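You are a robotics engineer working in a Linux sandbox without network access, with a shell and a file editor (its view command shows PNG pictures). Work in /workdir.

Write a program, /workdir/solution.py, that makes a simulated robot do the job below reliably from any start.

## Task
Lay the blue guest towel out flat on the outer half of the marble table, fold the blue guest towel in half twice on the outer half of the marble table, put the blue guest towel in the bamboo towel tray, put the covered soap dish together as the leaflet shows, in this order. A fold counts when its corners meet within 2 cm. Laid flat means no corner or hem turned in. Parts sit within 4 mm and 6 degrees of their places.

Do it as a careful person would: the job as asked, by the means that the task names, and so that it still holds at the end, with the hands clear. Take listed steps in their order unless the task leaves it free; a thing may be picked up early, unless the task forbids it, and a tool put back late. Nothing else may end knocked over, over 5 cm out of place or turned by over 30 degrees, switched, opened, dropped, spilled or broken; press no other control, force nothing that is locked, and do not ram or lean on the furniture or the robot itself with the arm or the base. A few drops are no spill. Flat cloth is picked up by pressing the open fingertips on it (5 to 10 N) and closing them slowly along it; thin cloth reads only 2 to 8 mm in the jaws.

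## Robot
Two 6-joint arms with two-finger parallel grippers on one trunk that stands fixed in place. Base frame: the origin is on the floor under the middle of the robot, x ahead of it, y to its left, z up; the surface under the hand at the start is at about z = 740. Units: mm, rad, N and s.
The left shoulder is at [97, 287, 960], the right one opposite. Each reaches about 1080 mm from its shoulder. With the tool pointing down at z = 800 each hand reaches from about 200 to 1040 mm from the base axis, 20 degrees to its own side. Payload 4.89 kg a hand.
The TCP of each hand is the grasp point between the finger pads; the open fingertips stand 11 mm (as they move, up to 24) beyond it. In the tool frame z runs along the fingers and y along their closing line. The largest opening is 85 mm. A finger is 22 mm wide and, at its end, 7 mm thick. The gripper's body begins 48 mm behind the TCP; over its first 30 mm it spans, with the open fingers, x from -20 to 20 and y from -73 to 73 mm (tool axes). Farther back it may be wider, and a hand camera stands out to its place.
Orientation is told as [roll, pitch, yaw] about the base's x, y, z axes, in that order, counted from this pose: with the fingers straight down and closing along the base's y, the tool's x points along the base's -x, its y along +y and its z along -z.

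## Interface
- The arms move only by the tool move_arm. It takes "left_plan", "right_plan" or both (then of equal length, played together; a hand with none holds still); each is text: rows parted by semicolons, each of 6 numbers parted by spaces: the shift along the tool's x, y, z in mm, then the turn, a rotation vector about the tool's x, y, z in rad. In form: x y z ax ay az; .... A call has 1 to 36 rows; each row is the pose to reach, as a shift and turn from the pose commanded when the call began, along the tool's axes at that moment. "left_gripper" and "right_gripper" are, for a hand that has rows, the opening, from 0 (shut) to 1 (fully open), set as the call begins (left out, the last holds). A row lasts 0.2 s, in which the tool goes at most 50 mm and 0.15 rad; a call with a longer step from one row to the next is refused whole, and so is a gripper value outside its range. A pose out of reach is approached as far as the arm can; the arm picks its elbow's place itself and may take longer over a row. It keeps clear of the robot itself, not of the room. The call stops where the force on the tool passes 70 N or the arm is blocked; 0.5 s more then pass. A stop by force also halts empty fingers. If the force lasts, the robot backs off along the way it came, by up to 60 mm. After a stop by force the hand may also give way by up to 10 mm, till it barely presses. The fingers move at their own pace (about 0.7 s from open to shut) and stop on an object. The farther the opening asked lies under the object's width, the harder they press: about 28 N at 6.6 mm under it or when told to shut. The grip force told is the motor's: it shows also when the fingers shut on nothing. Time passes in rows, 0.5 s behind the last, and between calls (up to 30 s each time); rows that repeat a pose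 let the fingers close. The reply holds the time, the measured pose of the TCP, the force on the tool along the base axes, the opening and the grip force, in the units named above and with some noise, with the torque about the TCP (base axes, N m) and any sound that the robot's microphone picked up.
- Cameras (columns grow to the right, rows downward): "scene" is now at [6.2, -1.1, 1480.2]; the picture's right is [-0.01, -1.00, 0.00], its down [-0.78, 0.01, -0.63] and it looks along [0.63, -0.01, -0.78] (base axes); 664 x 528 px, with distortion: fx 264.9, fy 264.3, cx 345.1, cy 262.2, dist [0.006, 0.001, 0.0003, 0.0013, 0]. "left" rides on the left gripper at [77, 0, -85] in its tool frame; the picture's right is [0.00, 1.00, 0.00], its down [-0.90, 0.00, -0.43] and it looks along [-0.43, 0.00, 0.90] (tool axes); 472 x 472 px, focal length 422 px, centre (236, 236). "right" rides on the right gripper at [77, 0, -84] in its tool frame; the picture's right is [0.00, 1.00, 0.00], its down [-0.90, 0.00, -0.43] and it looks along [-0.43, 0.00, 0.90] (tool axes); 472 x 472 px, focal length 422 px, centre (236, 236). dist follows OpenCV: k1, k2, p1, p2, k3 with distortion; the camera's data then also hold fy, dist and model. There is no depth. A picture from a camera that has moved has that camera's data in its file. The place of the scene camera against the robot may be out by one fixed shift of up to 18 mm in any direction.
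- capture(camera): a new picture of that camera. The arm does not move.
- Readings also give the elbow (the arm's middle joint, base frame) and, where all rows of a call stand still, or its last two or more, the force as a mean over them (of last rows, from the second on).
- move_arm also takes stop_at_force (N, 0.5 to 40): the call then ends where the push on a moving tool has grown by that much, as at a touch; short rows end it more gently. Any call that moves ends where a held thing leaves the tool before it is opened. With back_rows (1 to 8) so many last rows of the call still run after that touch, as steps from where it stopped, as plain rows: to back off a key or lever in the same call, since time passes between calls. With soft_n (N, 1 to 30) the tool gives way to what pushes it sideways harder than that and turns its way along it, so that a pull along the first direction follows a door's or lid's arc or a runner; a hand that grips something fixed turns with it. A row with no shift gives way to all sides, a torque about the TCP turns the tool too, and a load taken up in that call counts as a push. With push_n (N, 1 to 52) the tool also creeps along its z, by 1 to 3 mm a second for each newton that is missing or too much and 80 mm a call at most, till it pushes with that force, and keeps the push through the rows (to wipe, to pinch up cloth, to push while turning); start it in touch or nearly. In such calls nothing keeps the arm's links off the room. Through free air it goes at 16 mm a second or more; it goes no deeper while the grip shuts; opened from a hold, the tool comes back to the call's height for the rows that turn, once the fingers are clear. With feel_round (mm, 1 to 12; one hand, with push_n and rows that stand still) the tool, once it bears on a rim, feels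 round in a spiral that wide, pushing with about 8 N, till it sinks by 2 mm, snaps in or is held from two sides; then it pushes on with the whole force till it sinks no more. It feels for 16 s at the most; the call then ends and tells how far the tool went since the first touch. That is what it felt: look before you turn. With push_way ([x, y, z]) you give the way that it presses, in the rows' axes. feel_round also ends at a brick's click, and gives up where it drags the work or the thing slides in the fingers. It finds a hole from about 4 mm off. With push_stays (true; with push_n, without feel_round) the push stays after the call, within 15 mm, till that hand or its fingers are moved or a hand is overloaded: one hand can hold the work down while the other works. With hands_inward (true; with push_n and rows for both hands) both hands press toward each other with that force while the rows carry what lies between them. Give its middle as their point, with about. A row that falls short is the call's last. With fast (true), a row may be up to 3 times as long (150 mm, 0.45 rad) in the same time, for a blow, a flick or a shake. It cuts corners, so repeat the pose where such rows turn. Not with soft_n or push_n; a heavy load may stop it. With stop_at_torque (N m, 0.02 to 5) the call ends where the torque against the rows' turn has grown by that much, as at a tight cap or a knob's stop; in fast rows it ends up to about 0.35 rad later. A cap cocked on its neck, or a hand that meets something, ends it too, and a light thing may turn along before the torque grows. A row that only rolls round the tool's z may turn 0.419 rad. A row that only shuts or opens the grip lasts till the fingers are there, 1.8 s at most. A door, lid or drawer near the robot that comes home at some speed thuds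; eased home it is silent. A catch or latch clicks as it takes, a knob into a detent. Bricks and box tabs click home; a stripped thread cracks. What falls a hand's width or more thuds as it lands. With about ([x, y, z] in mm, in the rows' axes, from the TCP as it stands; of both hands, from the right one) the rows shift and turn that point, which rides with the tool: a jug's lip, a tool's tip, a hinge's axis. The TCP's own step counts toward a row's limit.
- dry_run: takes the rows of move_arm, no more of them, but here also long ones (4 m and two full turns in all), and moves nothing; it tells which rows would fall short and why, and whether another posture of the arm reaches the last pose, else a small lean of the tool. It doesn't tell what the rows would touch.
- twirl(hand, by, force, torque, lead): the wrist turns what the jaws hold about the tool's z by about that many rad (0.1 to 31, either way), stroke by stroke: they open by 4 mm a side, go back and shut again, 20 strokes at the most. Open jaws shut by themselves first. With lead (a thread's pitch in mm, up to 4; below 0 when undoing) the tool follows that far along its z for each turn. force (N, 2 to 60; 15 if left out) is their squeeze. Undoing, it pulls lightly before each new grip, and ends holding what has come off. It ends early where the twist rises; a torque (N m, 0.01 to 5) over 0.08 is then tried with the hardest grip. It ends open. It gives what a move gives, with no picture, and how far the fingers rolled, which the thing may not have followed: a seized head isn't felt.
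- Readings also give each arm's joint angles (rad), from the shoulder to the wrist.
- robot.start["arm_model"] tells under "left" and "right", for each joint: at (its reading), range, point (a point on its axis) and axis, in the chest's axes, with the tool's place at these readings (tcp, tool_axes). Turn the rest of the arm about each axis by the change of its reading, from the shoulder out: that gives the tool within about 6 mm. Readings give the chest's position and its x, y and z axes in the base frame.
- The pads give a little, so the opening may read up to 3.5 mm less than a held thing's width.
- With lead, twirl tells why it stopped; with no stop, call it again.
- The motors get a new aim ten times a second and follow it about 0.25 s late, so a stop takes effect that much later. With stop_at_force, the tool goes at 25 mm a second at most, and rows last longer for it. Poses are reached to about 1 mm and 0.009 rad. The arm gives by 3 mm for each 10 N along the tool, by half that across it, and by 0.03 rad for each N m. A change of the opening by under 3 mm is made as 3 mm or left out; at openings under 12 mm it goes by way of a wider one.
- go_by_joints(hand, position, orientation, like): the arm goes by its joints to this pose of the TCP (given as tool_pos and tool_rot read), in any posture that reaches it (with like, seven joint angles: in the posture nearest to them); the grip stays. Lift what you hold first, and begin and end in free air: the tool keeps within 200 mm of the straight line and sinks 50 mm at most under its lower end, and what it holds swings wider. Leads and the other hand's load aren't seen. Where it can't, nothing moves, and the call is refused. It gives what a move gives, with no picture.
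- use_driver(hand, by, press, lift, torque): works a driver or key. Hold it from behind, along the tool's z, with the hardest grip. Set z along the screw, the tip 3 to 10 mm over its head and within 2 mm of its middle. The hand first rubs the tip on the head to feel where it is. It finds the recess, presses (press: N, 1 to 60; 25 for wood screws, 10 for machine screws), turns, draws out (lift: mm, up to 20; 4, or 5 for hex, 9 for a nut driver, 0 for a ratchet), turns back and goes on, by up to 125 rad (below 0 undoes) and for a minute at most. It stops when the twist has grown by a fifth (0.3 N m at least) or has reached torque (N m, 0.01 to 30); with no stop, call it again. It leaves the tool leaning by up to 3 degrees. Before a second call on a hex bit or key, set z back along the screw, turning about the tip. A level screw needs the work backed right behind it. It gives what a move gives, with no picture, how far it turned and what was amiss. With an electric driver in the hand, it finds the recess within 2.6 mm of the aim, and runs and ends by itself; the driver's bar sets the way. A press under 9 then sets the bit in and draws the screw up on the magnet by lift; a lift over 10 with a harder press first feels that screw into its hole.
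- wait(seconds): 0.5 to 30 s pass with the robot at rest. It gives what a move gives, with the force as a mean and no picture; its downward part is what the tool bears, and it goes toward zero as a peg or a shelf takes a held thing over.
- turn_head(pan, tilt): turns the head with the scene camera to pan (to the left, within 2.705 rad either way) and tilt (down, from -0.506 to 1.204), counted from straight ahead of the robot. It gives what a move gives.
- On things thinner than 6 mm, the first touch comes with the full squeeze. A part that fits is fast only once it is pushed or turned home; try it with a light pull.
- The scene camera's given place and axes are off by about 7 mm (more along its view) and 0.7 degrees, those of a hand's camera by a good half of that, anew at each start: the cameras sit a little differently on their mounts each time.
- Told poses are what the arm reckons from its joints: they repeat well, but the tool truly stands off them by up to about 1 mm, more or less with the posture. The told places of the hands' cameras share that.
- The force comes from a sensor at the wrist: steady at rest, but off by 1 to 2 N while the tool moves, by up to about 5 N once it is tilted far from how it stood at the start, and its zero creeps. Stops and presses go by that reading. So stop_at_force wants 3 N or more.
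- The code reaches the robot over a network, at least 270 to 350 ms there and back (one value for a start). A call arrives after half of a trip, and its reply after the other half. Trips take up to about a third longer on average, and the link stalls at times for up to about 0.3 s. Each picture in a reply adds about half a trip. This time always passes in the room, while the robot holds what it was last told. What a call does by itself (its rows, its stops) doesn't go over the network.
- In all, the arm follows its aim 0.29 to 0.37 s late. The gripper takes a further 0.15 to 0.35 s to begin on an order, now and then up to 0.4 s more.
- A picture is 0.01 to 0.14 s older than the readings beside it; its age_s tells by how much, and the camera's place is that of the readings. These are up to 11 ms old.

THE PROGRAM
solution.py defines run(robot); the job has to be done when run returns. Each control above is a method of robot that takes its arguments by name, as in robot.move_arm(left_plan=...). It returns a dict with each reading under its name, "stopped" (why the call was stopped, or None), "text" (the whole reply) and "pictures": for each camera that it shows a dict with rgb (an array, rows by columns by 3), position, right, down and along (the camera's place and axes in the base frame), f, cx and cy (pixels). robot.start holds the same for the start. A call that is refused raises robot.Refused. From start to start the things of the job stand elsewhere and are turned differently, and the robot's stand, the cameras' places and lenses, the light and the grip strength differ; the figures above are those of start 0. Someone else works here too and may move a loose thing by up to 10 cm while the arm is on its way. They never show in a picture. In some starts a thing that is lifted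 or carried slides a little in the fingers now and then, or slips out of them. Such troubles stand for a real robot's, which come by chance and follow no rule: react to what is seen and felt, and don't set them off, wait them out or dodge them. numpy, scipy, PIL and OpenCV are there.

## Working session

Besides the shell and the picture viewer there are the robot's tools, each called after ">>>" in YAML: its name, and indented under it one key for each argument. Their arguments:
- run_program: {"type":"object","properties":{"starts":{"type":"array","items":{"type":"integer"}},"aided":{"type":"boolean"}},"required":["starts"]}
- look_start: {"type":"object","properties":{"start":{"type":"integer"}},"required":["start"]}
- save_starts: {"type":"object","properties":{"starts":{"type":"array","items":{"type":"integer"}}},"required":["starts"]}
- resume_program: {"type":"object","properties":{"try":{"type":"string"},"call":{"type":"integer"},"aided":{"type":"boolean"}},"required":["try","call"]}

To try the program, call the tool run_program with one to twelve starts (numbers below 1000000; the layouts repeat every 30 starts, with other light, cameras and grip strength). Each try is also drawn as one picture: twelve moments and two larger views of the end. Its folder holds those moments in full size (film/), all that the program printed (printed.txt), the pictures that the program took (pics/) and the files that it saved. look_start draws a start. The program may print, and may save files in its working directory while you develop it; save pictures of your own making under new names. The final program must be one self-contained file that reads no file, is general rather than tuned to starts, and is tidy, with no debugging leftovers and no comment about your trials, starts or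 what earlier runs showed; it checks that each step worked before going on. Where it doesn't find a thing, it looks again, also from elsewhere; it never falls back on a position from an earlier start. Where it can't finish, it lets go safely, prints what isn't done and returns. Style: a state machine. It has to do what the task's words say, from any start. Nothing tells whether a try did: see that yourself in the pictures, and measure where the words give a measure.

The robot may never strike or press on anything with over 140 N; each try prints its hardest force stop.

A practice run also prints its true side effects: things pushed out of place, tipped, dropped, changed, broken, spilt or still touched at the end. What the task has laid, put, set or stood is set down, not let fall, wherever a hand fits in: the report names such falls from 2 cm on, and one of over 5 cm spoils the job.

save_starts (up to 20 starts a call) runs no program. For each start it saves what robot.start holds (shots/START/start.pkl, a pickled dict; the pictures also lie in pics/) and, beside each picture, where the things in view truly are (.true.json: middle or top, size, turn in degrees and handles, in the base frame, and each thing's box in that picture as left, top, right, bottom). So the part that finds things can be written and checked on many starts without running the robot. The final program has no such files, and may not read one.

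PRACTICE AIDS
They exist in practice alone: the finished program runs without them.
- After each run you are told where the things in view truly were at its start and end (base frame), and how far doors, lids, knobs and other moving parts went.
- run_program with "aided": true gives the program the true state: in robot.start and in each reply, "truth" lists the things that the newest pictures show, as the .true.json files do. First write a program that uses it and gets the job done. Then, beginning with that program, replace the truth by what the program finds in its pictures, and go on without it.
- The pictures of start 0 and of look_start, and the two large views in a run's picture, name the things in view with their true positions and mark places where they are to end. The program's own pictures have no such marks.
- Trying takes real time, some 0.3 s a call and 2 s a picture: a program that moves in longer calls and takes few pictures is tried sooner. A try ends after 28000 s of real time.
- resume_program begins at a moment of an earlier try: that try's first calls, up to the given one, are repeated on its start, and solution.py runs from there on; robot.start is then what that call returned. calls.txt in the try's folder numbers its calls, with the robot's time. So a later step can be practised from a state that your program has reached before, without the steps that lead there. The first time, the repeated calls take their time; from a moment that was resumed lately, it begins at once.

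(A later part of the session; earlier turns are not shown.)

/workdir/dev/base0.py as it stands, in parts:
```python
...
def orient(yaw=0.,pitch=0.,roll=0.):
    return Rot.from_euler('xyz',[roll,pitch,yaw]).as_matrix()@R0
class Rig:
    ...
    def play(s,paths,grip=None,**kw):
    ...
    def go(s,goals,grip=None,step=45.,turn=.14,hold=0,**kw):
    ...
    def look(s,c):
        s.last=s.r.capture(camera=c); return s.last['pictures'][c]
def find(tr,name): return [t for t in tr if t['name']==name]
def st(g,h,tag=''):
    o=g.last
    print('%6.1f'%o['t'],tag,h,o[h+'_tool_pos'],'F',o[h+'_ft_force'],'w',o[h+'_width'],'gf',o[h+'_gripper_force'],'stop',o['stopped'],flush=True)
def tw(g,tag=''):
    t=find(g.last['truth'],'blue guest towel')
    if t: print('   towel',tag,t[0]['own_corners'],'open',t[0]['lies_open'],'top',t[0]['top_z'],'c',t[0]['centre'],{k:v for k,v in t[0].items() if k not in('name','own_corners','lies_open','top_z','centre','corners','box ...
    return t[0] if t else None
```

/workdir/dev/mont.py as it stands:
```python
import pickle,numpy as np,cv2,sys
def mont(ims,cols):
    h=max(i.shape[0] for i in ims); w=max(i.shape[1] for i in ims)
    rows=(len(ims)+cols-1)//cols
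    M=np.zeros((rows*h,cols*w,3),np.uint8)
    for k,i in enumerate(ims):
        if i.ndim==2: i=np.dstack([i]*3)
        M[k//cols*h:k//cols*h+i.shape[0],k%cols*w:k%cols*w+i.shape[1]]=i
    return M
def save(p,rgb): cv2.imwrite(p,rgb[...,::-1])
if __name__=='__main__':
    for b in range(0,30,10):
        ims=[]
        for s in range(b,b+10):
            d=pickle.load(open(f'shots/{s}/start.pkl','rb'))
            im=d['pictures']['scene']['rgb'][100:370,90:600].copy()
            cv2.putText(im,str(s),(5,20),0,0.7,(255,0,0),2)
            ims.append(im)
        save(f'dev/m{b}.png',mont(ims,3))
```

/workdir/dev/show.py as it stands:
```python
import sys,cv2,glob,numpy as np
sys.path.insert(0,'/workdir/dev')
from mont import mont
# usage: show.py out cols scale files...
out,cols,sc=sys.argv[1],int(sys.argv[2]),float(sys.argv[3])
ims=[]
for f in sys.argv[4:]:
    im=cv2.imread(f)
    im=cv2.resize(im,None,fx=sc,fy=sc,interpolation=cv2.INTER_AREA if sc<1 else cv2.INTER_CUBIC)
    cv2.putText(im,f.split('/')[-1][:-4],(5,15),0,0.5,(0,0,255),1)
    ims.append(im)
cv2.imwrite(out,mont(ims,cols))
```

>>> run_program:
  starts: [0]
  aided: true

```text
start 0: the program ran to its end; ended at 37 s after 24 calls; force stops 0; side effects: gs towel is still touched; picture: runs/004_start0/film.png
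truly, at the start (base frame, mm): blue guest towel middle [611.0, -11.0, 762.0], its own corners [[713.0, -77.0, 743.0], [600.0, -56.0, 743.0], [502.0, -104.0, 759.0], [613.0, 149.0, 748.0]], 29% lying open; outer half of the marble table top [613.0, 0.0, 740.0], turned 90.0 degrees; tray top [527.0, -401.0, 746.0], turned -90.0 degrees; bamboo drain grid middle [512.0, 440.0, 755.0], turned -120.0 degrees; lavender guest soap middle [429.0, 292.0, 757.0], turned -98.0 degrees; lavender guest soap middle [515.0, 263.0, 759.0], turned 147.0 degrees; china soap dish cover middle [744.0, 455.0, 786.0], turned -105.0 degrees; china soap dish middle [620.0, 355.0, 758.0], turned -90.0 degrees; soap board middle [608.0, 355.0, 744.0], turned -90.0 degrees; bamboo towel tray middle [527.0, -401.0, 754.0], turned -90.0 degrees
truly, at the end (base frame, mm): blue guest towel middle [586.0, 27.0, 915.0], its own corners [[723.0, 138.0, 743.0], [592.0, -73.0, 743.0], [520.0, -111.0, 1117.0], [562.0, 151.0, 1103.0]], 31% lying open; outer half of the marble table top [613.0, 0.0, 740.0], turned 90.0 degrees; tray top [527.0, -401.0, 746.0], turned -90.0 degrees; bamboo drain grid middle [512.0, 440.0, 755.0], turned -120.0 degrees; lavender guest soap middle [429.0, 292.0, 757.0], turned -98.0 degrees; lavender guest soap middle [515.0, 263.0, 759.0], turned 147.0 degrees; china soap dish cover middle [744.0, 455.0, 786.0], turned -105.0 degrees; china soap dish middle [620.0, 355.0, 758.0], turned -90.0 degrees; soap board middle [608.0, 355.0, 744.0], turned -90.0 degrees
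ged by as much as was asked; the commanded pose now lies on the row's line, as far along as the tool got
t: 6.3
left_tool_pos: [612.0, 126.8, 764.6]
left_tool_rot: [-0.004, 0.002, 0.001]
left_ft_force: [0.1, 0.4, 2.1]
left_torque: [-0.04, -0.07, 0.02]
left_width: 50.4
left_gripper_force: 0.3
left_joint angles: [0.271, 0.637, 0.0, 1.787, 2.423, 1.567, 0.274]
left_elbow: [301.0, 346.1, 1302.0]
right_tool
   8.1 push left [612.2, 126.2, 763.8] F [-0.5, 0.3, 5.5] w 50.8 gf 0.9 stop None
  13.2 shut left [612.5, 126.3, 767.1] F [0.7, -1.1, 6.8] w 5.7 gf 21.1 stop None
  15.3 lift left [612.3, 127.2, 804.1] F [0.1, -0.3, -0.8] w 5.2 gf 20.5 stop None
   towel  [[713.0, -77.0, 743.0], [601.0, -56.0, 743.0], [470.0, -80.0, 750.0], [614.0, 128.0, 780.0]] open 0.32 top 817.0 c [610.0, -7.0, 762.0] {}
90.5107626914978
  19.1 pre right [512.2, -87.8, 790.4] F [0.1, 0.0, 0.6] w 50.0 gf 0.1 stop None
  21.4 touch right [512.3, -87.2, 764.7] F [-0.2, -0.6, 3.3] w 50.4 gf 1.0 stop stopped in row 8 (right hand): the force on the tool changed by as much as was asked; the commanded pose now lies on the row's line, as far along as the tool got
t: 21.4
left_tool_pos: [612.3, 127.2, 804.2]
left_tool_rot: [-0.002, -0.002, 0.0]
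left_ft_force: [0.3, 0.1, -0.7]
left_torque: [0.01, 0.02, -0.03]
left_width: 5.2
left_gripper_force: 20.3
left_joint angles: [0.271, 0.567, 0.0, 1.773, 2.342, 1.569, 0.272]
left_elbow: [277.9, 351.9, 1317.9]
right_tool
  23.2 push right [512.5, -87.2, 764.2] F [-0.8, 0.0, 5.3] w 50.4 gf 0.8 stop None
  27.1 shut right [513.2, -86.9, 767.6] F [1.1, 1.6, 7.3] w 2.1 gf 27.7 stop None
  29.2 lift right [511.8, -88.1, 805.0] F [0.0, 0.4, -0.3] w 2.1 gf 28.0 stop None
   towel  [[713.0, -77.0, 743.0], [602.0, -59.0, 743.0], [480.0, -72.0, 799.0], [614.0, 128.0, 780.0]] open 0.33 top 816.0 c [609.0, -10.0, 763.0] {}
185.61685347557068
  32.1  left [560.5, 150.3, 947.3] F [-0.2, -0.3, -0.2] w 5.2 gf 19.9 stop None
  32.1  right [559.6, -110.7, 947.0] F [0.1, 0.1, 0.3] w 1.3 gf 27.8 stop None
   towel  [[715.0, -76.0, 748.0], [602.0, -59.0, 743.0], [520.0, -111.0, 937.0], [562.0, 152.0, 923.0]] open 0.32 top 942.0 c [598.0, 2.0, 804.0] {}
  35.2  left [560.3, 150.0, 1127.3] F [0.2, 0.0, -0.9] w 5.2 gf 20.2 stop None
  35.2  right [559.6, -110.5, 1127.4] F [0.5, 0.3, -0.3] w 1.3 gf 27.6 stop None
   towel  [[723.0, 138.0, 743.0], [592.0, -73.0, 743.0], [520.0, -111.0, 1117.0], [562.0, 151.0, 1103.0]] open 0.31 top 1122.0 c [585.0, 27.0, 915.0] {}
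236.59076762199402
```

```bash
cd /workdir; ls runs/004_start0/pics/*.png; python3 dev/show.py dev/b.png 4 0.75 $(ls runs/004_start0/pics/*.png | grep -v 000_)
```

```text
runs/004_start0/pics/000_left.png
runs/004_start0/pics/000_right.png
runs/004_start0/pics/000_scene.png
runs/004_start0/pics/006_left.png
runs/004_start0/pics/009_left.png
runs/004_start0/pics/011_left.png
runs/004_start0/pics/017_right.png
runs/004_start0/pics/020_right.png
runs/004_start0/pics/022_right.png
runs/004_start0/pics/024_scene.png
runs/004_start0/pics/026_scene.png
runs/004_start0/pics/027_left.png
runs/004_start0/pics/028_right.png
```

View /workdir/dev/b.png

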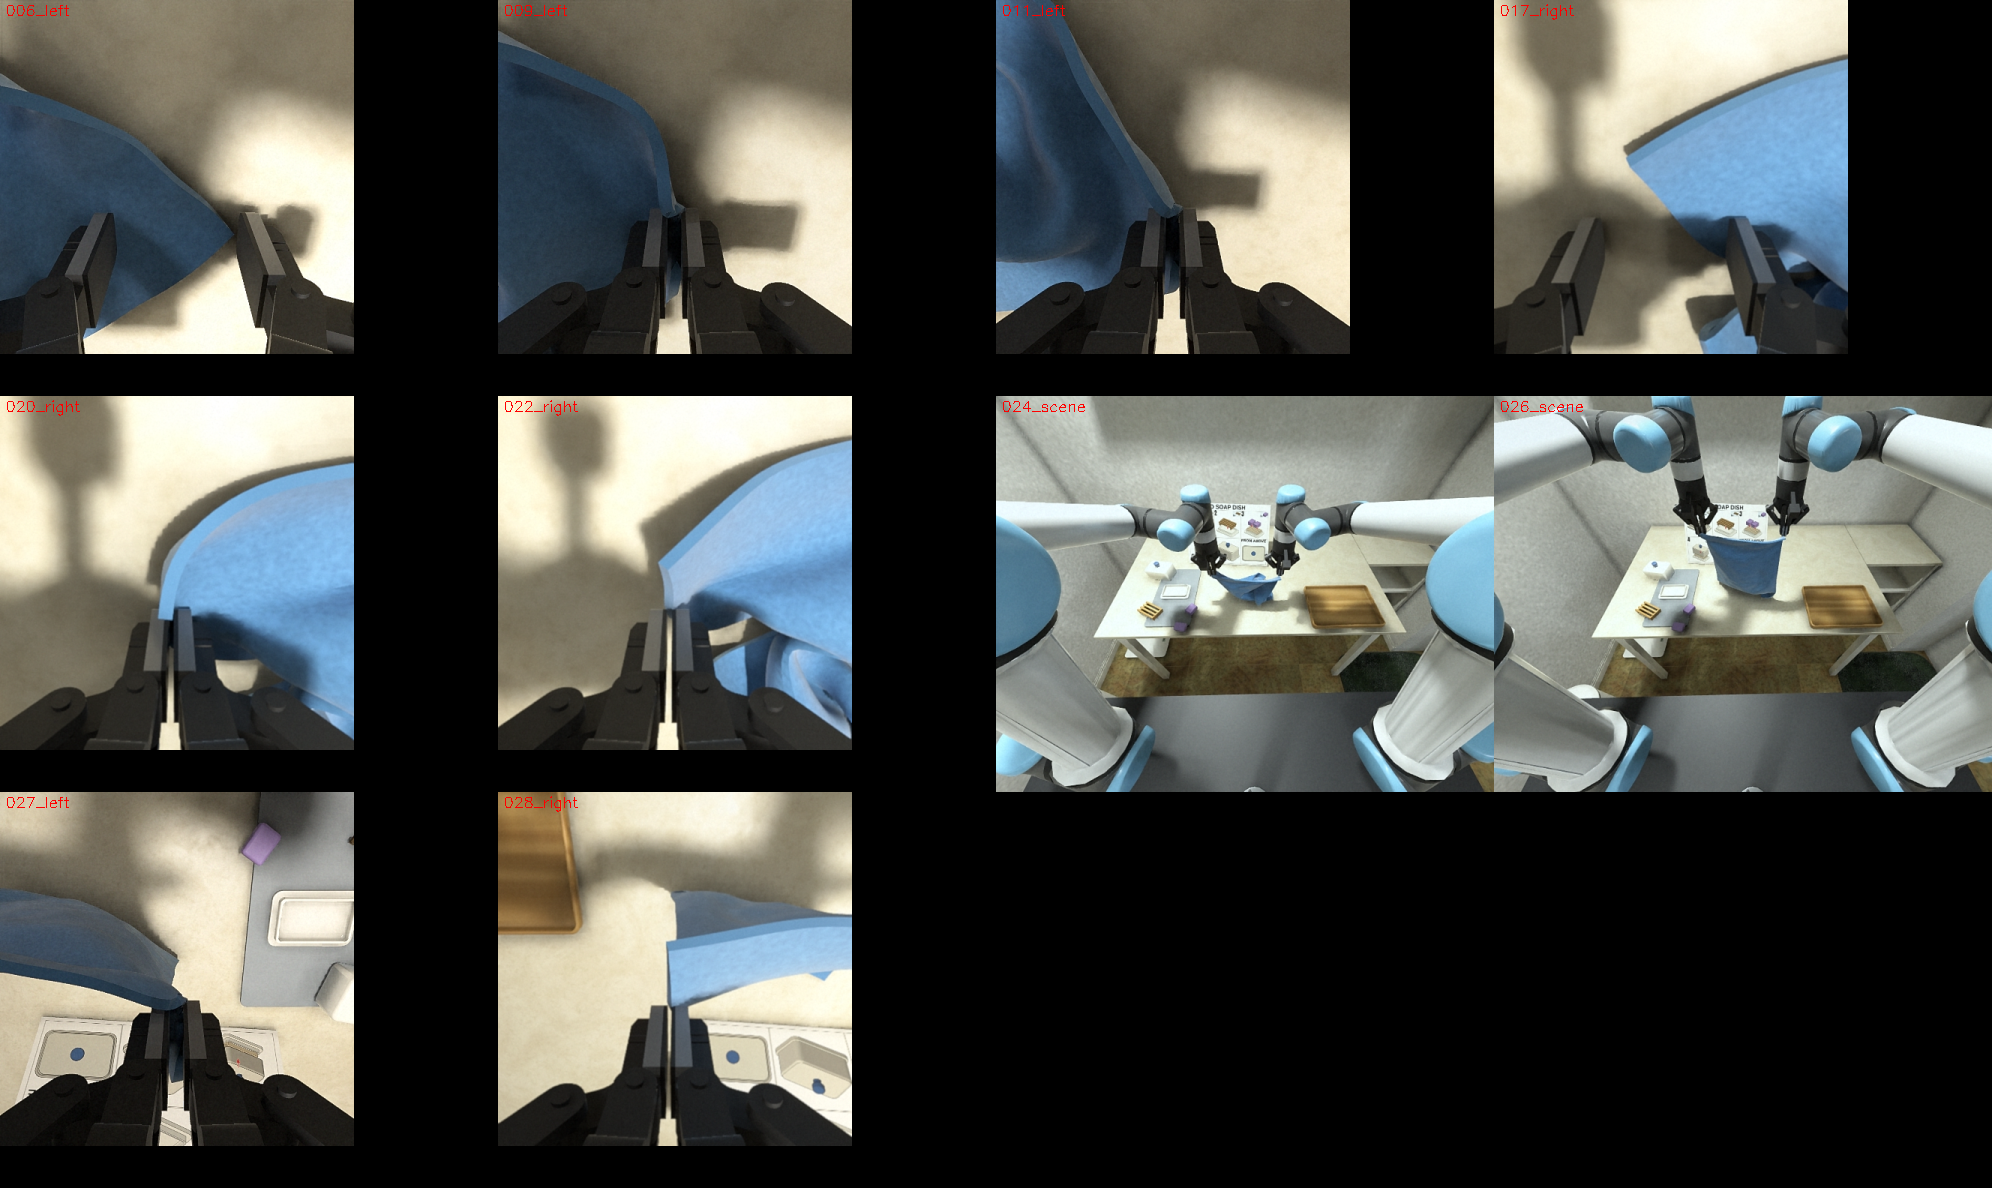

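```bash
cd /workdir; cat > dev/cam.py <<'E'
import json,cv2,numpy as np,pickle
def load(path):
    path=path.replace('.png','')
    c=json.load(open(path+'.json'))
    c={k:(np.array(v,float) if isinstance(v,list) else v) for k,v in c.items()}
    c['rgb']=cv2.imread(path+'.png')[...,::-1].copy()
    return c
def project(c,P):
    d=np.asarray(P,float)-c['position']
    z=d@c['along']; x=d@c['right']/z; y=d@c['down']/z
    if c.get('dist') is not None:
        k1,k2,p1,p2,k3=c['dist']; r=x*x+y*y; s=1+k1*r+k2*r*r+k3*r**3
        x,y=x*s+2*p1*x*y+p2*(r+2*x*x),y*s+p1*(r+2*y*y)+2*p2*x*y
    return np.stack([c['cx']+c['f']*x,c['cy']+c.get('fy',c['f'])*y],-1)
def ortho(c,x0,x1,y0,y1,z,res=1.):
    X,Y=np.meshgrid(np.arange(x1,x0,-res),np.arange(y1,y0,-res),indexing='ij')
    uv=project(c,np.stack([X,Y,np.full_like(X,z)],-1)).astype(np.float32)
    return cv2.remap(c['rgb'],uv[...,0]-.5,uv[...,1]-.5,cv2.INTER_LINEAR)
E
python3 - <<'E'
import sys; sys.path.insert(0,'/workdir/dev')
from cam import *
from mont import *
c=load('/workdir/runs/003_start0/pics/012_right')
o=ortho(c,400,850,-250,250,750).astype(int)
m=(o[...,2]>o[...,0]*1.3+5)
print(m.sum(),m.sum()/.29)
c=load('/workdir/runs/003_start0/pics/002_scene')
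o=ortho(c,350,1350,-700,700,740).copy()
cv2.rectangle(o,(700-635,1350-823),(700+635,1350-403),(255,0,0),1)
save('/workdir/dev/a.png',o)
E
```

```text
36701 126555.17241379312
```

View /workdir/dev/a.png

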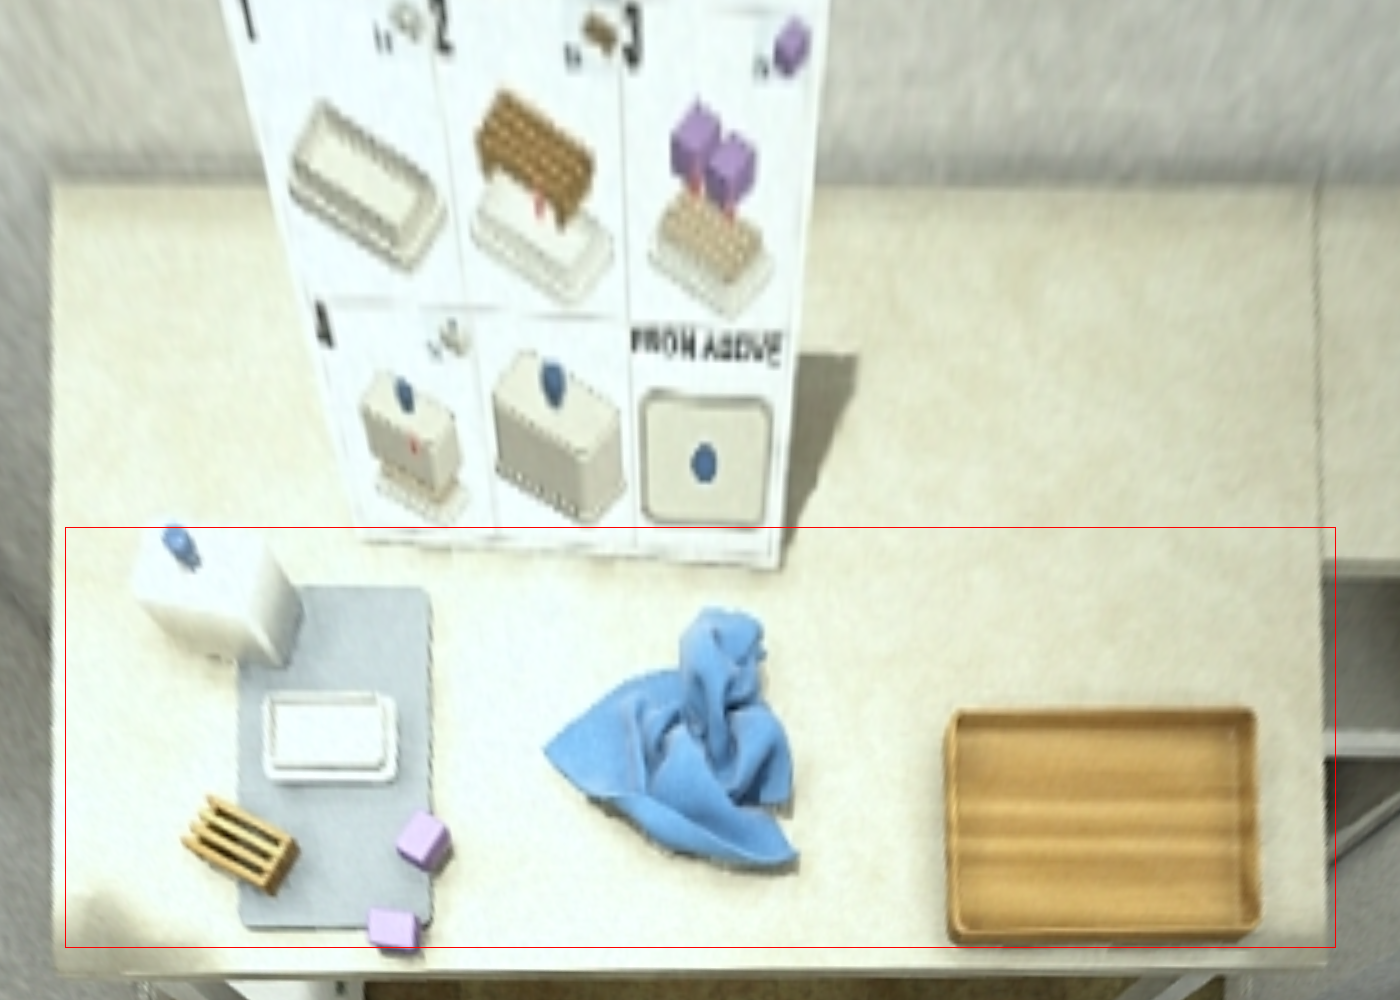

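```bash
cd /workdir; cat >> dev/base0.py <<'E'
def project(c,P):
    d=np.asarray(P,float)-c['position']
    z=d@c['along']; x=d@c['right']/z; y=d@c['down']/z
    if c.get('dist') is not None:
        k1,k2,p1,p2,k3=c['dist']; r=x*x+y*y; s=1+k1*r+k2*r*r+k3*r**3
        x,y=x*s+2*p1*x*y+p2*(r+2*x*x),y*s+p1*(r+2*y*y)+2*p2*x*y
    return np.stack([c['cx']+c['f']*x,c['cy']+c.get('fy',c['f'])*y],-1)
def blue_at(c,P):
    uv=project(c,P).astype(np.float32)-.5
    o=cv2.remap(c['rgb'],uv[...,0],uv[...,1],cv2.INTER_LINEAR).astype(float)
    return o[...,2]>1.25*o[...,0]
def inward(c,p,r=35):
    X,Y=np.meshgrid(np.arange(-r,r+1.),np.arange(-r,r+1.))
    m=blue_at(c,np.stack([X+p[0],Y+p[1],X*0+p[2]],-1))&(X*X+Y*Y<r*r)
    v=np.array([X[m].mean(),Y[m].mean()]); return v/np.linalg.norm(v)
def wrap(a,p=2*np.pi): return (a+p/2)%p-p/2
def both(g,tag=''):
    st(g,'left',tag); st(g,'right',tag)
def pinch2(g,T,w=50,f=7,z0=860):
    g.go({h:([p[0],p[1],z0],R) for h,(p,R) in T.items()},{h:w/85 for h in T})
    g.go({h:([p[0],p[1],772],R) for h,(p,R) in T.items()},step=30); both(g,'pre')
    g.play({h:[g.cmd[h]]*4 for h in T},push_n=f); both(g,'push')
    g.play({h:[g.cmd[h]]*2 for h in T},{h:0 for h in T},push_n=f); both(g,'shut')
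E
cat dev/base0.py > solution.py; cat >> solution.py <<'E'
def run(robot):
    g=Rig(robot)
    t0=time.time(); print('wall',t0)
    t=tw(g); b=find(g.last['truth'],'soap board')[0]['centre']; tx,ty=b[0]+5,b[1]-355
    c=robot.start['pictures']['scene']
    T={};Y={}
    for h,k in (('left',3),('right',2)):
        p=np.array(t['own_corners'][k]); v=inward(c,p)
        Y[h]=wrap(np.arctan2(v[1],v[0])-np.pi/2,np.pi); print(h,p,v,Y[h])
        T[h]=(p[:2]+v*20,orient(Y[h]))
    pinch2(g,T)
    g.look('left'); g.look('right'); tw(g)
    g.go({h:(g.cmd[h][0]+[0,0,100],None) for h in T},step=30); both(g,'lift')
    g.go({'left':([tx-50,ty+130,1290],orient(-0.7)),'right':([tx-50,ty-130,1290],orient(0.7))},step=40); both(g,'hang'); g.look('scene'); tw(g)
    # turn: the left hand goes far, the right hand near
    P={'left':[],'right':[]}
    for k in range(1,15):
        a=-np.pi/2*k/14; m=np.array([tx-50,ty-200*k/14,1290]); u=np.array([-np.sin(a),np.cos(a),0])*135
        P['left'].append((m+u,orient(-0.7+a))); P['right'].append((m-u,orient(0.7+a)))
    g.play(P); both(g,'turned'); g.look('scene'); t=tw(g)
    L=1290-24-np.mean([t['own_corners'][0][2],t['own_corners'][1][2]]); print('L',L)
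    P={'left':[],'right':[]}
    z1=740+24+L
    way=[(-200,z1+15)]+[(-200+(L-40)*k/16,z1+(778-z1)*k/16) for k in range(1,17)]
    for y,z in way:
        P['left'].append((np.array([tx-50+135,ty+y,z]),g.cmd['left'][1])); P['right'].append((np.array([tx-50-135,ty+y,z]),g.cmd['right'][1]))
    g.go({h:P[h][0] for h in P})
    g.play({h:P[h][1:9] for h in P}); g.look('scene'); tw(g)
    g.play({h:P[h][9:] for h in P}); both(g,'laid'); g.look('scene'); tw(g)
    g.play({h:[g.cmd[h]]*2 for h in P},{h:.6 for h in P}); g.look('left'); g.look('right'); tw(g)
    g.go({h:(g.cmd[h][0]+[0,0,200],None) for h in P}); g.look('left'); g.look('right'); g.look('scene'); tw(g)
    print('wall',time.time()-t0)
E
```

```text
(no output)
```

>>> run_program:
  starts: [0,12,14,25]
  aided: true

```text
start 0: the program ran to its end; ended at 33 s after 23 calls; force stops 0; side effects: none; picture: runs/005_start0/film.png
truly, at the start (base frame, mm): blue guest towel middle [611.0, -11.0, 762.0], its own corners [[713.0, -77.0, 743.0], [600.0, -56.0, 743.0], [502.0, -104.0, 759.0], [613.0, 149.0, 748.0]], 29% lying open; outer half of the marble table top [613.0, 0.0, 740.0], turned 90.0 degrees; tray top [527.0, -401.0, 746.0], turned -90.0 degrees; bamboo drain grid middle [512.0, 440.0, 755.0], turned -120.0 degrees; lavender guest soap middle [429.0, 292.0, 757.0], turned -98.0 degrees; lavender guest soap middle [515.0, 263.0, 759.0], turned 147.0 degrees; china soap dish cover middle [744.0, 455.0, 786.0], turned -105.0 degrees; china soap dish middle [620.0, 355.0, 758.0], turned -90.0 degrees; soap board middle [608.0, 355.0, 744.0], turned -90.0 degrees; bamboo towel tray middle [527.0, -401.0, 754.0], turned -90.0 degrees
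truly, at the end (base frame, mm): blue guest towel middle [691.0, 175.0, 755.0], its own corners [[695.0, 192.0, 743.0], [688.0, -76.0, 749.0], [666.0, 253.0, 747.0], [703.0, 399.0, 793.0]], 54% lying open; outer half of the marble table top [613.0, 0.0, 740.0], turned 90.0 degrees; bamboo drain grid middle [512.0, 440.0, 755.0], turned -120.0 degrees; lavender guest soap middle [429.0, 292.0, 757.0], turned -98.0 degrees; lavender guest soap middle [515.0, 263.0, 759.0], turned 147.0 degrees; china soap dish cover middle [744.0, 455.0, 786.0], turned -105.0 degrees; china soap dish middle [620.0, 355.0, 758.0], turned -90.0 degrees; soap board middle [608.0, 355.0, 744.0], turned -90.0 degrees
] [-0.33267726  0.94304074] 0.33914112039622735
   4.1 pre left [602.0, 132.8, 772.2] F [-0.5, 0.3, 0.3] w 50.4 gf 0.0 stop None
   4.1 pre right [495.8, -84.8, 772.4] F [0.1, 0.2, 0.6] w 50.4 gf 0.1 stop None
   6.0 push left [601.7, 132.6, 764.1] F [-0.5, 1.0, 5.3] w 50.8 gf 0.4 stop None
   6.0 push right [495.6, -84.5, 765.1] F [-0.1, -0.1, 4.1] w 50.4 gf 0.1 stop None
   9.4 shut left [601.8, 132.4, 767.0] F [0.9, -1.8, 6.2] w 2.7 gf 27.9 stop None
   9.4 shut right [495.6, -84.2, 766.9] F [0.0, 2.0, 6.9] w 2.3 gf 27.9 stop None
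   towel  [[713.0, -77.0, 743.0], [601.0, -58.0, 743.0], [493.0, -85.0, 742.0], [599.0, 134.0, 759.0]] open 0.28 top 818.0 c [612.0, -13.0, 761.0] {}
  12.2 lift left [601.5, 132.5, 863.6] F [-0.2, 0.3, -0.4] w 2.7 gf 27.9 stop None
  12.2 lift right [495.8, -84.6, 863.5] F [-0.1, 0.2, -0.6] w 2.1 gf 27.5 stop None
  15.5 hang left [564.1, 129.5, 1286.3] F [-0.3, 0.4, -0.3] w 2.7 gf 28.0 stop None
  15.5 hang right [565.7, -127.4, 1286.8] F [-0.1, 0.4, -0.7] w 1.7 gf 27.9 stop None
   towel  [[636.0, 163.0, 859.0], [625.0, -122.0, 843.0], [565.0, -129.0, 1261.0], [562.0, 131.0, 1279.0]] open 0.15 top 1279.0 c [589.0, 10.0, 1058.0] {}
  18.2 turned left [641.9, 29.9, 1284.9] F [-0.1, 0.4, -0.6] w 2.3 gf 27.8 stop stopped in row 7 (right hand): the held thing left the tool; the commanded pose is now the measured one
  18.2 turned right [481.8, -187.6, 1287.1] F [0.8, 0.1, 0.5] w 0.0 gf 22.6 stop stopped in row 7 (right hand): the held thing left the tool; the commanded pose is now the measured one
   towel  [[695.0, -124.0, 879.0], [543.0, -180.0, 791.0], [647.0, 55.0, 982.0], [641.0, 33.0, 1277.0]] open 0.21 top 1277.0 c [610.0, -49.0, 1009.0] {}
L 431.0
   towel  [[696.0, 190.0, 744.0], [674.0, -83.0, 745.0], [682.0, 237.0, 756.0], [643.0, 220.0, 1049.0]] open 0.33 top 1049.0 c [684.0, 126.0, 813.0] {}
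  26.0 laid left [644.4, 411.5, 847.1] F [0.0, 0.6, -0.2] w 2.3 gf 28.1 stop None
  26.0 laid right [473.3, 201.1, 841.9] F [0.0, 0.1, 0.3] w 0.0 gf 22.5 stop None
   towel  [[695.0, 192.0, 743.0], [688.0, -76.0, 749.0], [666.0, 254.0, 747.0], [644.0, 415.0, 840.0]] open 0.5 top 840.0 c [685.0, 176.0, 762.0] {}
   towel  [[695.0, 192.0, 743.0], [688.0, -76.0, 749.0], [666.0, 253.0, 747.0], [703.0, 399.0, 793.0]] open 0.54 top 793.0 c [691.0, 175.0, 755.0] {}
   towel  [[695.0, 192.0, 743.0], [688.0, -76.0, 749.0], [666.0, 253.0, 747.0], [703.0, 399.0, 793.0]] open 0.54 top 793.0 c [691.0, 175.0, 755.0] {}
wall 315.3529245853424

start 12: the program ran to its end; ended at 36 s after 23 calls; force stops 0; side effects: none; picture: runs/005_start12/film.png
truly, at the start (base frame, mm): blue guest towel middle [613.0, 166.0, 759.0], its own corners [[716.0, 85.0, 743.0], [602.0, 119.0, 742.0], [474.0, 94.0, 763.0], [625.0, 328.0, 746.0]], 33% lying open; outer half of the marble table top [613.0, 100.0, 740.0], turned 90.0 degrees; tray top [537.0, -306.0, 746.0], turned -91.0 degrees; bamboo drain grid middle [488.0, 559.0, 758.0], turned -15.0 degrees; lavender guest soap middle [471.0, 371.0, 759.0], turned 85.0 degrees; lavender guest soap middle [443.0, 462.0, 759.0], turned -7.0 degrees; china soap dish cover middle [766.0, 551.0, 785.0], turned 36.0 degrees; china soap dish middle [620.0, 455.0, 758.0], turned -90.0 degrees; soap board middle [608.0, 455.0, 744.0], turned -90.0 degrees; soap dish leaflet middle [909.0, 142.0, 873.0], turned -86.0 degrees; bamboo towel tray middle [537.0, -306.0, 754.0], turned -91.0 degrees
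truly, at the end (base frame, mm): blue guest towel middle [467.0, 130.0, 723.0], its own corners [[696.0, 20.0, 743.0], [436.0, -121.0, 747.0], [389.0, 235.0, 553.0], [443.0, 378.0, 771.0]], 74% lying open; outer half of the marble table top [613.0, 100.0, 740.0], turned 90.0 degrees; tray top [537.0, -306.0, 746.0], turned -91.0 degrees; bamboo drain grid middle [488.0, 560.0, 758.0], turned -15.0 degrees; lavender guest soap middle [473.0, 383.0, 759.0], turned 72.0 degrees; lavender guest soap middle [443.0, 463.0, 759.0], turned -7.0 degrees; china soap dish middle [620.0, 455.0, 758.0], turned -90.0 degrees; soap board middle [608.0, 456.0, 744.0], turned -90.0 degrees
 742.0], [474.0, 94.0, 763.0], [625.0, 328.0, 746.0]] open 0.33 top 804.0 c [613.0, 166.0, 759.0] {}
left [625. 328. 746.] [-0.3430365  -0.93932207] -0.3501476524604419
right [474.  94. 763.] [0.43965621 0.89816614] -0.45521586664173586
   3.9 pre left [618.1, 308.9, 771.7] F [-0.7, -0.3, 0.2] w 50.4 gf 0.1 stop None
   3.9 pre right [482.4, 112.3, 771.9] F [0.1, -0.5, 0.7] w 50.4 gf 0.1 stop None
   5.6 push left [618.2, 309.2, 764.1] F [-1.0, 0.0, 4.8] w 50.4 gf 0.1 stop None
   5.6 push right [482.7, 112.4, 763.7] F [-0.8, -0.5, 3.7] w 50.4 gf 0.6 stop None
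   9.7 shut left [617.6, 307.6, 766.8] F [-2.8, -4.9, 7.6] w 3.6 gf 28.5 stop None
   9.7 shut right [484.3, 114.5, 766.3] F [4.2, 7.8, 6.4] w 4.3 gf 29.5 stop None
   towel  [[716.0, 85.0, 743.0], [603.0, 116.0, 742.0], [481.0, 116.0, 743.0], [618.0, 309.0, 751.0]] open 0.31 top 802.0 c [614.0, 164.0, 758.0] {}
  12.4 lift left [616.2, 307.7, 862.8] F [-2.7, -4.5, -1.7] w 3.6 gf 28.5 stop None
  12.4 lift right [484.2, 114.6, 862.7] F [3.0, 4.4, -0.1] w 4.0 gf 28.7 stop None
  15.8 hang left [562.9, 219.8, 1286.1] F [0.9, -34.0, -1.0] w 4.0 gf 28.7 stop None
  15.8 hang right [564.5, -15.9, 1287.0] F [-1.3, 33.4, -0.5] w 4.7 gf 28.6 stop None
   towel  [[680.0, 205.0, 871.0], [565.0, -41.0, 872.0], [562.0, -18.0, 1263.0], [564.0, 220.0, 1270.0]] open 0.13 top 1283.0 c [579.0, 100.0, 1076.0] {}
  19.0 turned left [656.6, 60.3, 1284.7] F [-31.9, -26.3, -0.7] w 6.8 gf 28.8 stop None
  19.0 turned right [460.6, -89.7, 1289.5] F [31.5, 25.7, -0.5] w 7.6 gf 28.8 stop None
   towel  [[694.0, -16.0, 859.0], [433.0, -107.0, 877.0], [458.0, -88.0, 1261.0], [659.0, 61.0, 1268.0]] open 0.12 top 1281.0 c [560.0, -27.0, 1077.0] {}
L 398.0
   towel  [[700.0, -6.0, 743.0], [429.0, -113.0, 747.0], [360.0, 57.0, 940.0], [552.0, 205.0, 948.0]] open 0.53 top 960.0 c [492.0, 73.0, 808.0] {}
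  26.9 laid left [443.1, 347.5, 773.0] F [-10.1, -13.8, 9.3] w 3.6 gf 28.9 stop None
  26.9 laid right [260.6, 202.9, 776.9] F [9.9, 9.0, 0.3] w 4.3 gf 28.3 stop None
   towel  [[697.0, 17.0, 743.0], [436.0, -121.0, 747.0], [260.0, 203.0, 745.0], [445.0, 348.0, 757.0]] open 0.87 top 770.0 c [456.0, 128.0, 740.0] {}
   towel  [[696.0, 20.0, 743.0], [436.0, -121.0, 747.0], [349.0, 238.0, 558.0], [458.0, 363.0, 776.0]] open 0.77 top 776.0 c [464.0, 130.0, 724.0] {}
   towel  [[696.0, 20.0, 743.0], [436.0, -121.0, 747.0], [389.0, 235.0, 553.0], [443.0, 378.0, 771.0]] open 0.74 top 771.0 c [467.0, 130.0, 723.0] {}
wall 338.53924560546875

start 14: the program ran to its end; ended at 39 s after 23 calls; force stops 0; side effects: none; picture: runs/005_start14/film.png
truly, at the start (base frame, mm): blue guest towel middle [635.0, 183.0, 760.0], its own corners [[717.0, 83.0, 743.0], [610.0, 139.0, 743.0], [480.0, 148.0, 743.0], [682.0, 340.0, 748.0]], 34% lying open; outer half of the marble table top [613.0, 150.0, 740.0], turned 90.0 degrees; tray top [539.0, -262.0, 746.0], turned -89.0 degrees; bamboo drain grid middle [492.0, 596.0, 759.0], turned -156.0 degrees; lavender guest soap middle [460.0, 399.0, 757.0], turned -136.0 degrees; lavender guest soap middle [485.0, 467.0, 759.0], turned 172.0 degrees; china soap dish cover middle [733.0, 505.0, 787.0], turned -90.0 degrees; china soap dish middle [620.0, 505.0, 758.0], turned -90.0 degrees; soap board middle [608.0, 505.0, 744.0], turned -90.0 degrees; bamboo towel tray middle [539.0, -262.0, 754.0], turned -89.0 degrees
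truly, at the end (base frame, mm): blue guest towel middle [467.0, 207.0, 725.0], its own corners [[695.0, 102.0, 743.0], [444.0, -55.0, 747.0], [386.0, 316.0, 558.0], [449.0, 454.0, 766.0]], 75% lying open; outer half of the marble table top [613.0, 150.0, 740.0], turned 90.0 degrees; tray top [539.0, -262.0, 746.0], turned -89.0 degrees; bamboo drain grid middle [492.0, 597.0, 759.0], turned -156.0 degrees; lavender guest soap middle [485.0, 467.0, 759.0], turned 172.0 degrees; china soap dish middle [620.0, 505.0, 758.0], turned -90.0 degrees; soap board middle [608.0, 505.0, 744.0], turned -90.0 degrees
[610.0, 139.0, 743.0], [480.0, 148.0, 743.0], [682.0, 340.0, 748.0]] open 0.34 top 811.0 c [635.0, 183.0, 760.0] {}
left [682. 340. 748.] [ 0.16099726 -0.98695485] 0.16170101066704667
right [480. 148. 743.] [0.87363842 0.4865757 ] -1.0626304603790522
   4.3 pre left [685.2, 320.0, 772.1] F [0.7, 0.0, 0.0] w 50.4 gf 0.1 stop None
   4.3 pre right [497.3, 158.0, 772.0] F [-0.1, -0.3, 0.2] w 50.4 gf 0.0 stop None
   6.0 push left [685.4, 319.9, 763.9] F [1.3, 0.1, 6.5] w 50.8 gf 0.9 stop None
   6.0 push right [498.2, 158.3, 763.4] F [0.6, -0.4, 6.5] w 50.8 gf 0.9 stop None
  12.2 shut left [685.6, 320.1, 767.3] F [-0.9, 0.4, 8.5] w 4.0 gf 30.9 stop None
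  12.2 shut right [497.8, 158.2, 767.3] F [1.2, -0.1, 5.8] w 4.4 gf 8.7 stop None
   towel  [[716.0, 83.0, 743.0], [610.0, 137.0, 743.0], [496.0, 160.0, 743.0], [685.0, 321.0, 743.0]] open 0.33 top 808.0 c [632.0, 184.0, 759.0] {}
  14.9 lift left [685.3, 319.8, 863.7] F [1.0, -0.1, -0.2] w 4.0 gf 30.9 stop None
  14.9 lift right [498.1, 158.0, 864.2] F [-0.3, 0.1, -0.7] w 4.4 gf 7.9 stop None
  19.1 hang left [563.1, 274.2, 1287.1] F [1.5, -12.0, -1.4] w 3.6 gf 31.3 stop None
  19.1 hang right [565.5, 24.5, 1287.9] F [-0.6, 12.3, -0.4] w 3.6 gf 31.0 stop None
   towel  [[602.0, 298.0, 852.0], [634.0, 33.0, 865.0], [566.0, 23.0, 1263.0], [564.0, 274.0, 1263.0]] open 0.12 top 1278.0 c [566.0, 159.0, 1069.0] {}
  22.8 turned left [674.0, 87.5, 1285.1] F [-12.2, -8.2, -0.3] w 3.6 gf 31.2 stop None
  22.8 turned right [448.1, -48.4, 1289.7] F [12.8, 8.6, -0.1] w 4.4 gf 31.4 stop None
   towel  [[700.0, 75.0, 849.0], [470.0, -93.0, 866.0], [447.0, -49.0, 1265.0], [674.0, 87.0, 1261.0]] open 0.12 top 1278.0 c [568.0, 19.0, 1071.0] {}
L 408.5
   towel  [[707.0, 77.0, 743.0], [464.0, -78.0, 747.0], [363.0, 115.0, 950.0], [580.0, 246.0, 947.0]] open 0.53 top 963.0 c [501.0, 137.0, 808.0] {}
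  30.5 laid left [490.2, 404.0, 788.0] F [15.2, -6.9, 36.2] w 3.6 gf 30.7 stop None
  30.5 laid right [281.9, 279.9, 776.8] F [1.7, 1.4, -0.1] w 3.2 gf 31.2 stop None
   towel  [[705.0, 84.0, 743.0], [448.0, -65.0, 747.0], [280.0, 280.0, 752.0], [490.0, 404.0, 764.0]] open 0.88 top 788.0 c [471.0, 197.0, 743.0] {}
   towel  [[695.0, 102.0, 743.0], [444.0, -55.0, 747.0], [379.0, 325.0, 567.0], [453.0, 455.0, 754.0]] open 0.74 top 777.0 c [467.0, 208.0, 727.0] {}
   towel  [[695.0, 102.0, 743.0], [444.0, -55.0, 747.0], [386.0, 316.0, 558.0], [449.0, 454.0, 766.0]] open 0.75 top 784.0 c [467.0, 207.0, 725.0] {}
wall 371.5883934497833

start 25: the program ran to its end; ended at 35 s after 23 calls; force stops 0; side effects: gs towel on the floor; picture: runs/005_start25/film.png
truly, at the start (base frame, mm): blue guest towel middle [716.0, 62.0, 761.0], its own corners [[812.0, -18.0, 743.0], [706.0, 21.0, 743.0], [590.0, -9.0, 773.0], [727.0, 218.0, 747.0]], 31% lying open; outer half of the marble table top [713.0, 0.0, 740.0], turned 90.0 degrees; tray top [646.0, -409.0, 746.0], turned -89.0 degrees; bamboo drain grid middle [584.0, 451.0, 755.0], turned -144.0 degrees; lavender guest soap middle [840.0, 317.0, 759.0], turned 96.0 degrees; lavender guest soap middle [582.0, 293.0, 759.0], turned -152.0 degrees; china soap dish cover middle [863.0, 438.0, 785.0], turned 17.0 degrees; china soap dish middle [720.0, 355.0, 758.0], turned -90.0 degrees; soap board middle [708.0, 355.0, 744.0], turned -90.0 degrees; bamboo towel tray middle [646.0, -409.0, 754.0], turned -89.0 degrees
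truly, at the end (base frame, mm): blue guest towel middle [311.0, 23.0, 14.0], its own corners [[421.0, 107.0, 3.0], [392.0, -159.0, 3.0], [242.0, -43.0, 53.0], [221.0, 190.0, 3.0]], 37% lying open; outer half of the marble table top [713.0, 0.0, 740.0], turned 90.0 degrees; bamboo drain grid middle [584.0, 451.0, 755.0], turned -144.0 degrees; lavender guest soap middle [840.0, 317.0, 759.0], turned 96.0 degrees
, 743.0], [706.0, 21.0, 743.0], [590.0, -9.0, 773.0], [727.0, 218.0, 747.0]] open 0.31 top 810.0 c [716.0, 62.0, 761.0] {}
left [727. 218. 747.] [-0.02632594 -0.99965341] -0.02632898618946733
right [590.  -9. 773.] [0.12778006 0.99180253] -0.12813036548664813
   4.2 pre left [726.9, 197.7, 772.4] F [0.0, -0.1, 0.6] w 50.4 gf 0.0 stop None
   4.2 pre right [592.2, 10.3, 772.0] F [0.2, -0.4, 1.0] w 50.4 gf 0.0 stop None
   6.0 push left [726.7, 197.4, 764.2] F [0.5, -0.4, 7.7] w 51.2 gf 1.5 stop None
   6.0 push right [592.1, 10.3, 766.2] F [-0.5, -0.4, 1.4] w 50.4 gf 0.2 stop None
   9.7 shut left [726.5, 196.9, 767.6] F [-0.6, -1.9, 7.2] w 5.2 gf 13.0 stop None
   9.7 shut right [593.2, 11.7, 767.8] F [1.1, 1.6, 7.8] w 7.6 gf 13.4 stop None
   towel  [[812.0, -18.0, 743.0], [707.0, 17.0, 743.0], [594.0, 12.0, 764.0], [729.0, 198.0, 746.0]] open 0.3 top 810.0 c [716.0, 59.0, 760.0] {}
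  12.5 lift left [726.4, 197.7, 864.3] F [-0.4, -0.6, -0.1] w 4.8 gf 12.8 stop None
  12.5 lift right [592.7, 11.6, 864.6] F [-0.3, -0.5, -0.5] w 6.8 gf 12.2 stop None
  15.9 hang left [664.6, 121.9, 1288.1] F [1.4, -23.0, -0.8] w 7.2 gf 17.3 stop None
  15.9 hang right [662.8, -118.8, 1288.7] F [-1.1, 22.6, 0.2] w 7.6 gf 13.6 stop None
   towel  [[741.0, 121.0, 863.0], [719.0, -49.0, 848.0], [663.0, -120.0, 1285.0], [661.0, 127.0, 1268.0]] open 0.09 top 1285.0 c [659.0, 17.0, 1065.0] {}
  17.8 turned left [685.0, 105.2, 1286.9] F [-2.6, -18.3, -0.5] w 5.6 gf 14.7 stop None
  17.8 turned right [634.5, -151.1, 1289.1] F [3.2, 17.9, -0.4] w 7.6 gf 13.9 stop None
   towel  [[786.0, 86.0, 868.0], [683.0, -137.0, 842.0], [630.0, -156.0, 1279.0], [682.0, 111.0, 1267.0]] open 0.12 top 1282.0 c [673.0, -6.0, 1062.0] {}
L 411.0
   towel  [[738.0, 134.0, 743.0], [652.0, -137.0, 746.0], [448.0, -119.0, 967.0], [500.0, 145.0, 955.0]] open 0.51 top 970.0 c [539.0, 27.0, 805.0] {}
  25.9 laid left [320.8, 170.8, 775.8] F [-0.6, -8.5, 0.3] w 5.2 gf 13.9 stop None
  25.9 laid right [272.0, -75.7, 778.3] F [1.4, 7.5, 0.1] w 3.2 gf 19.8 stop None
   towel  [[654.0, 155.0, 743.0], [595.0, -132.0, 746.0], [266.0, -79.0, 768.0], [317.0, 177.0, 756.0]] open 0.76 top 771.0 c [440.0, 41.0, 710.0] {}
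   towel  [[421.0, 107.0, 3.0], [392.0, -159.0, 3.0], [242.0, -43.0, 53.0], [221.0, 190.0, 3.0]] open 0.37 top 53.0 c [311.0, 23.0, 14.0] {}
   towel  [[421.0, 107.0, 3.0], [392.0, -159.0, 3.0], [242.0, -43.0, 53.0], [221.0, 190.0, 3.0]] open 0.37 top 53.0 c [311.0, 23.0, 14.0] {}
wall 358.84688782691956
```

```bash
cd /workdir; python3 dev/show.py dev/b.png 4 0.7 $(ls runs/005_start14/pics/*.png | grep -v 000_); cat runs/005_start14/calls.txt | tr '\n' ';'; cat runs/005_start14/pics/*scene.true.json 2>/dev/null | head -c 600
```

```text
1 2.8 s move_arm;2 4.3 s move_arm;3 6.0 s move_arm;4 12.2 s move_arm;5 12.5 s capture;6 13.0 s capture;7 14.9 s move_arm;8 19.1 s move_arm;9 19.4 s capture;10 22.8 s move_arm;11 23.1 s capture;12 24.9 s move_arm;13 27.4 s move_arm;14 27.8 s capture;15 30.5 s move_arm;16 30.8 s capture;17 34.4 s move_arm;18 34.7 s capture;19 35.2 s capture;20 37.3 s move_arm;21 37.6 s capture;22 38.1 s capture;23 38.6 s capture;
```

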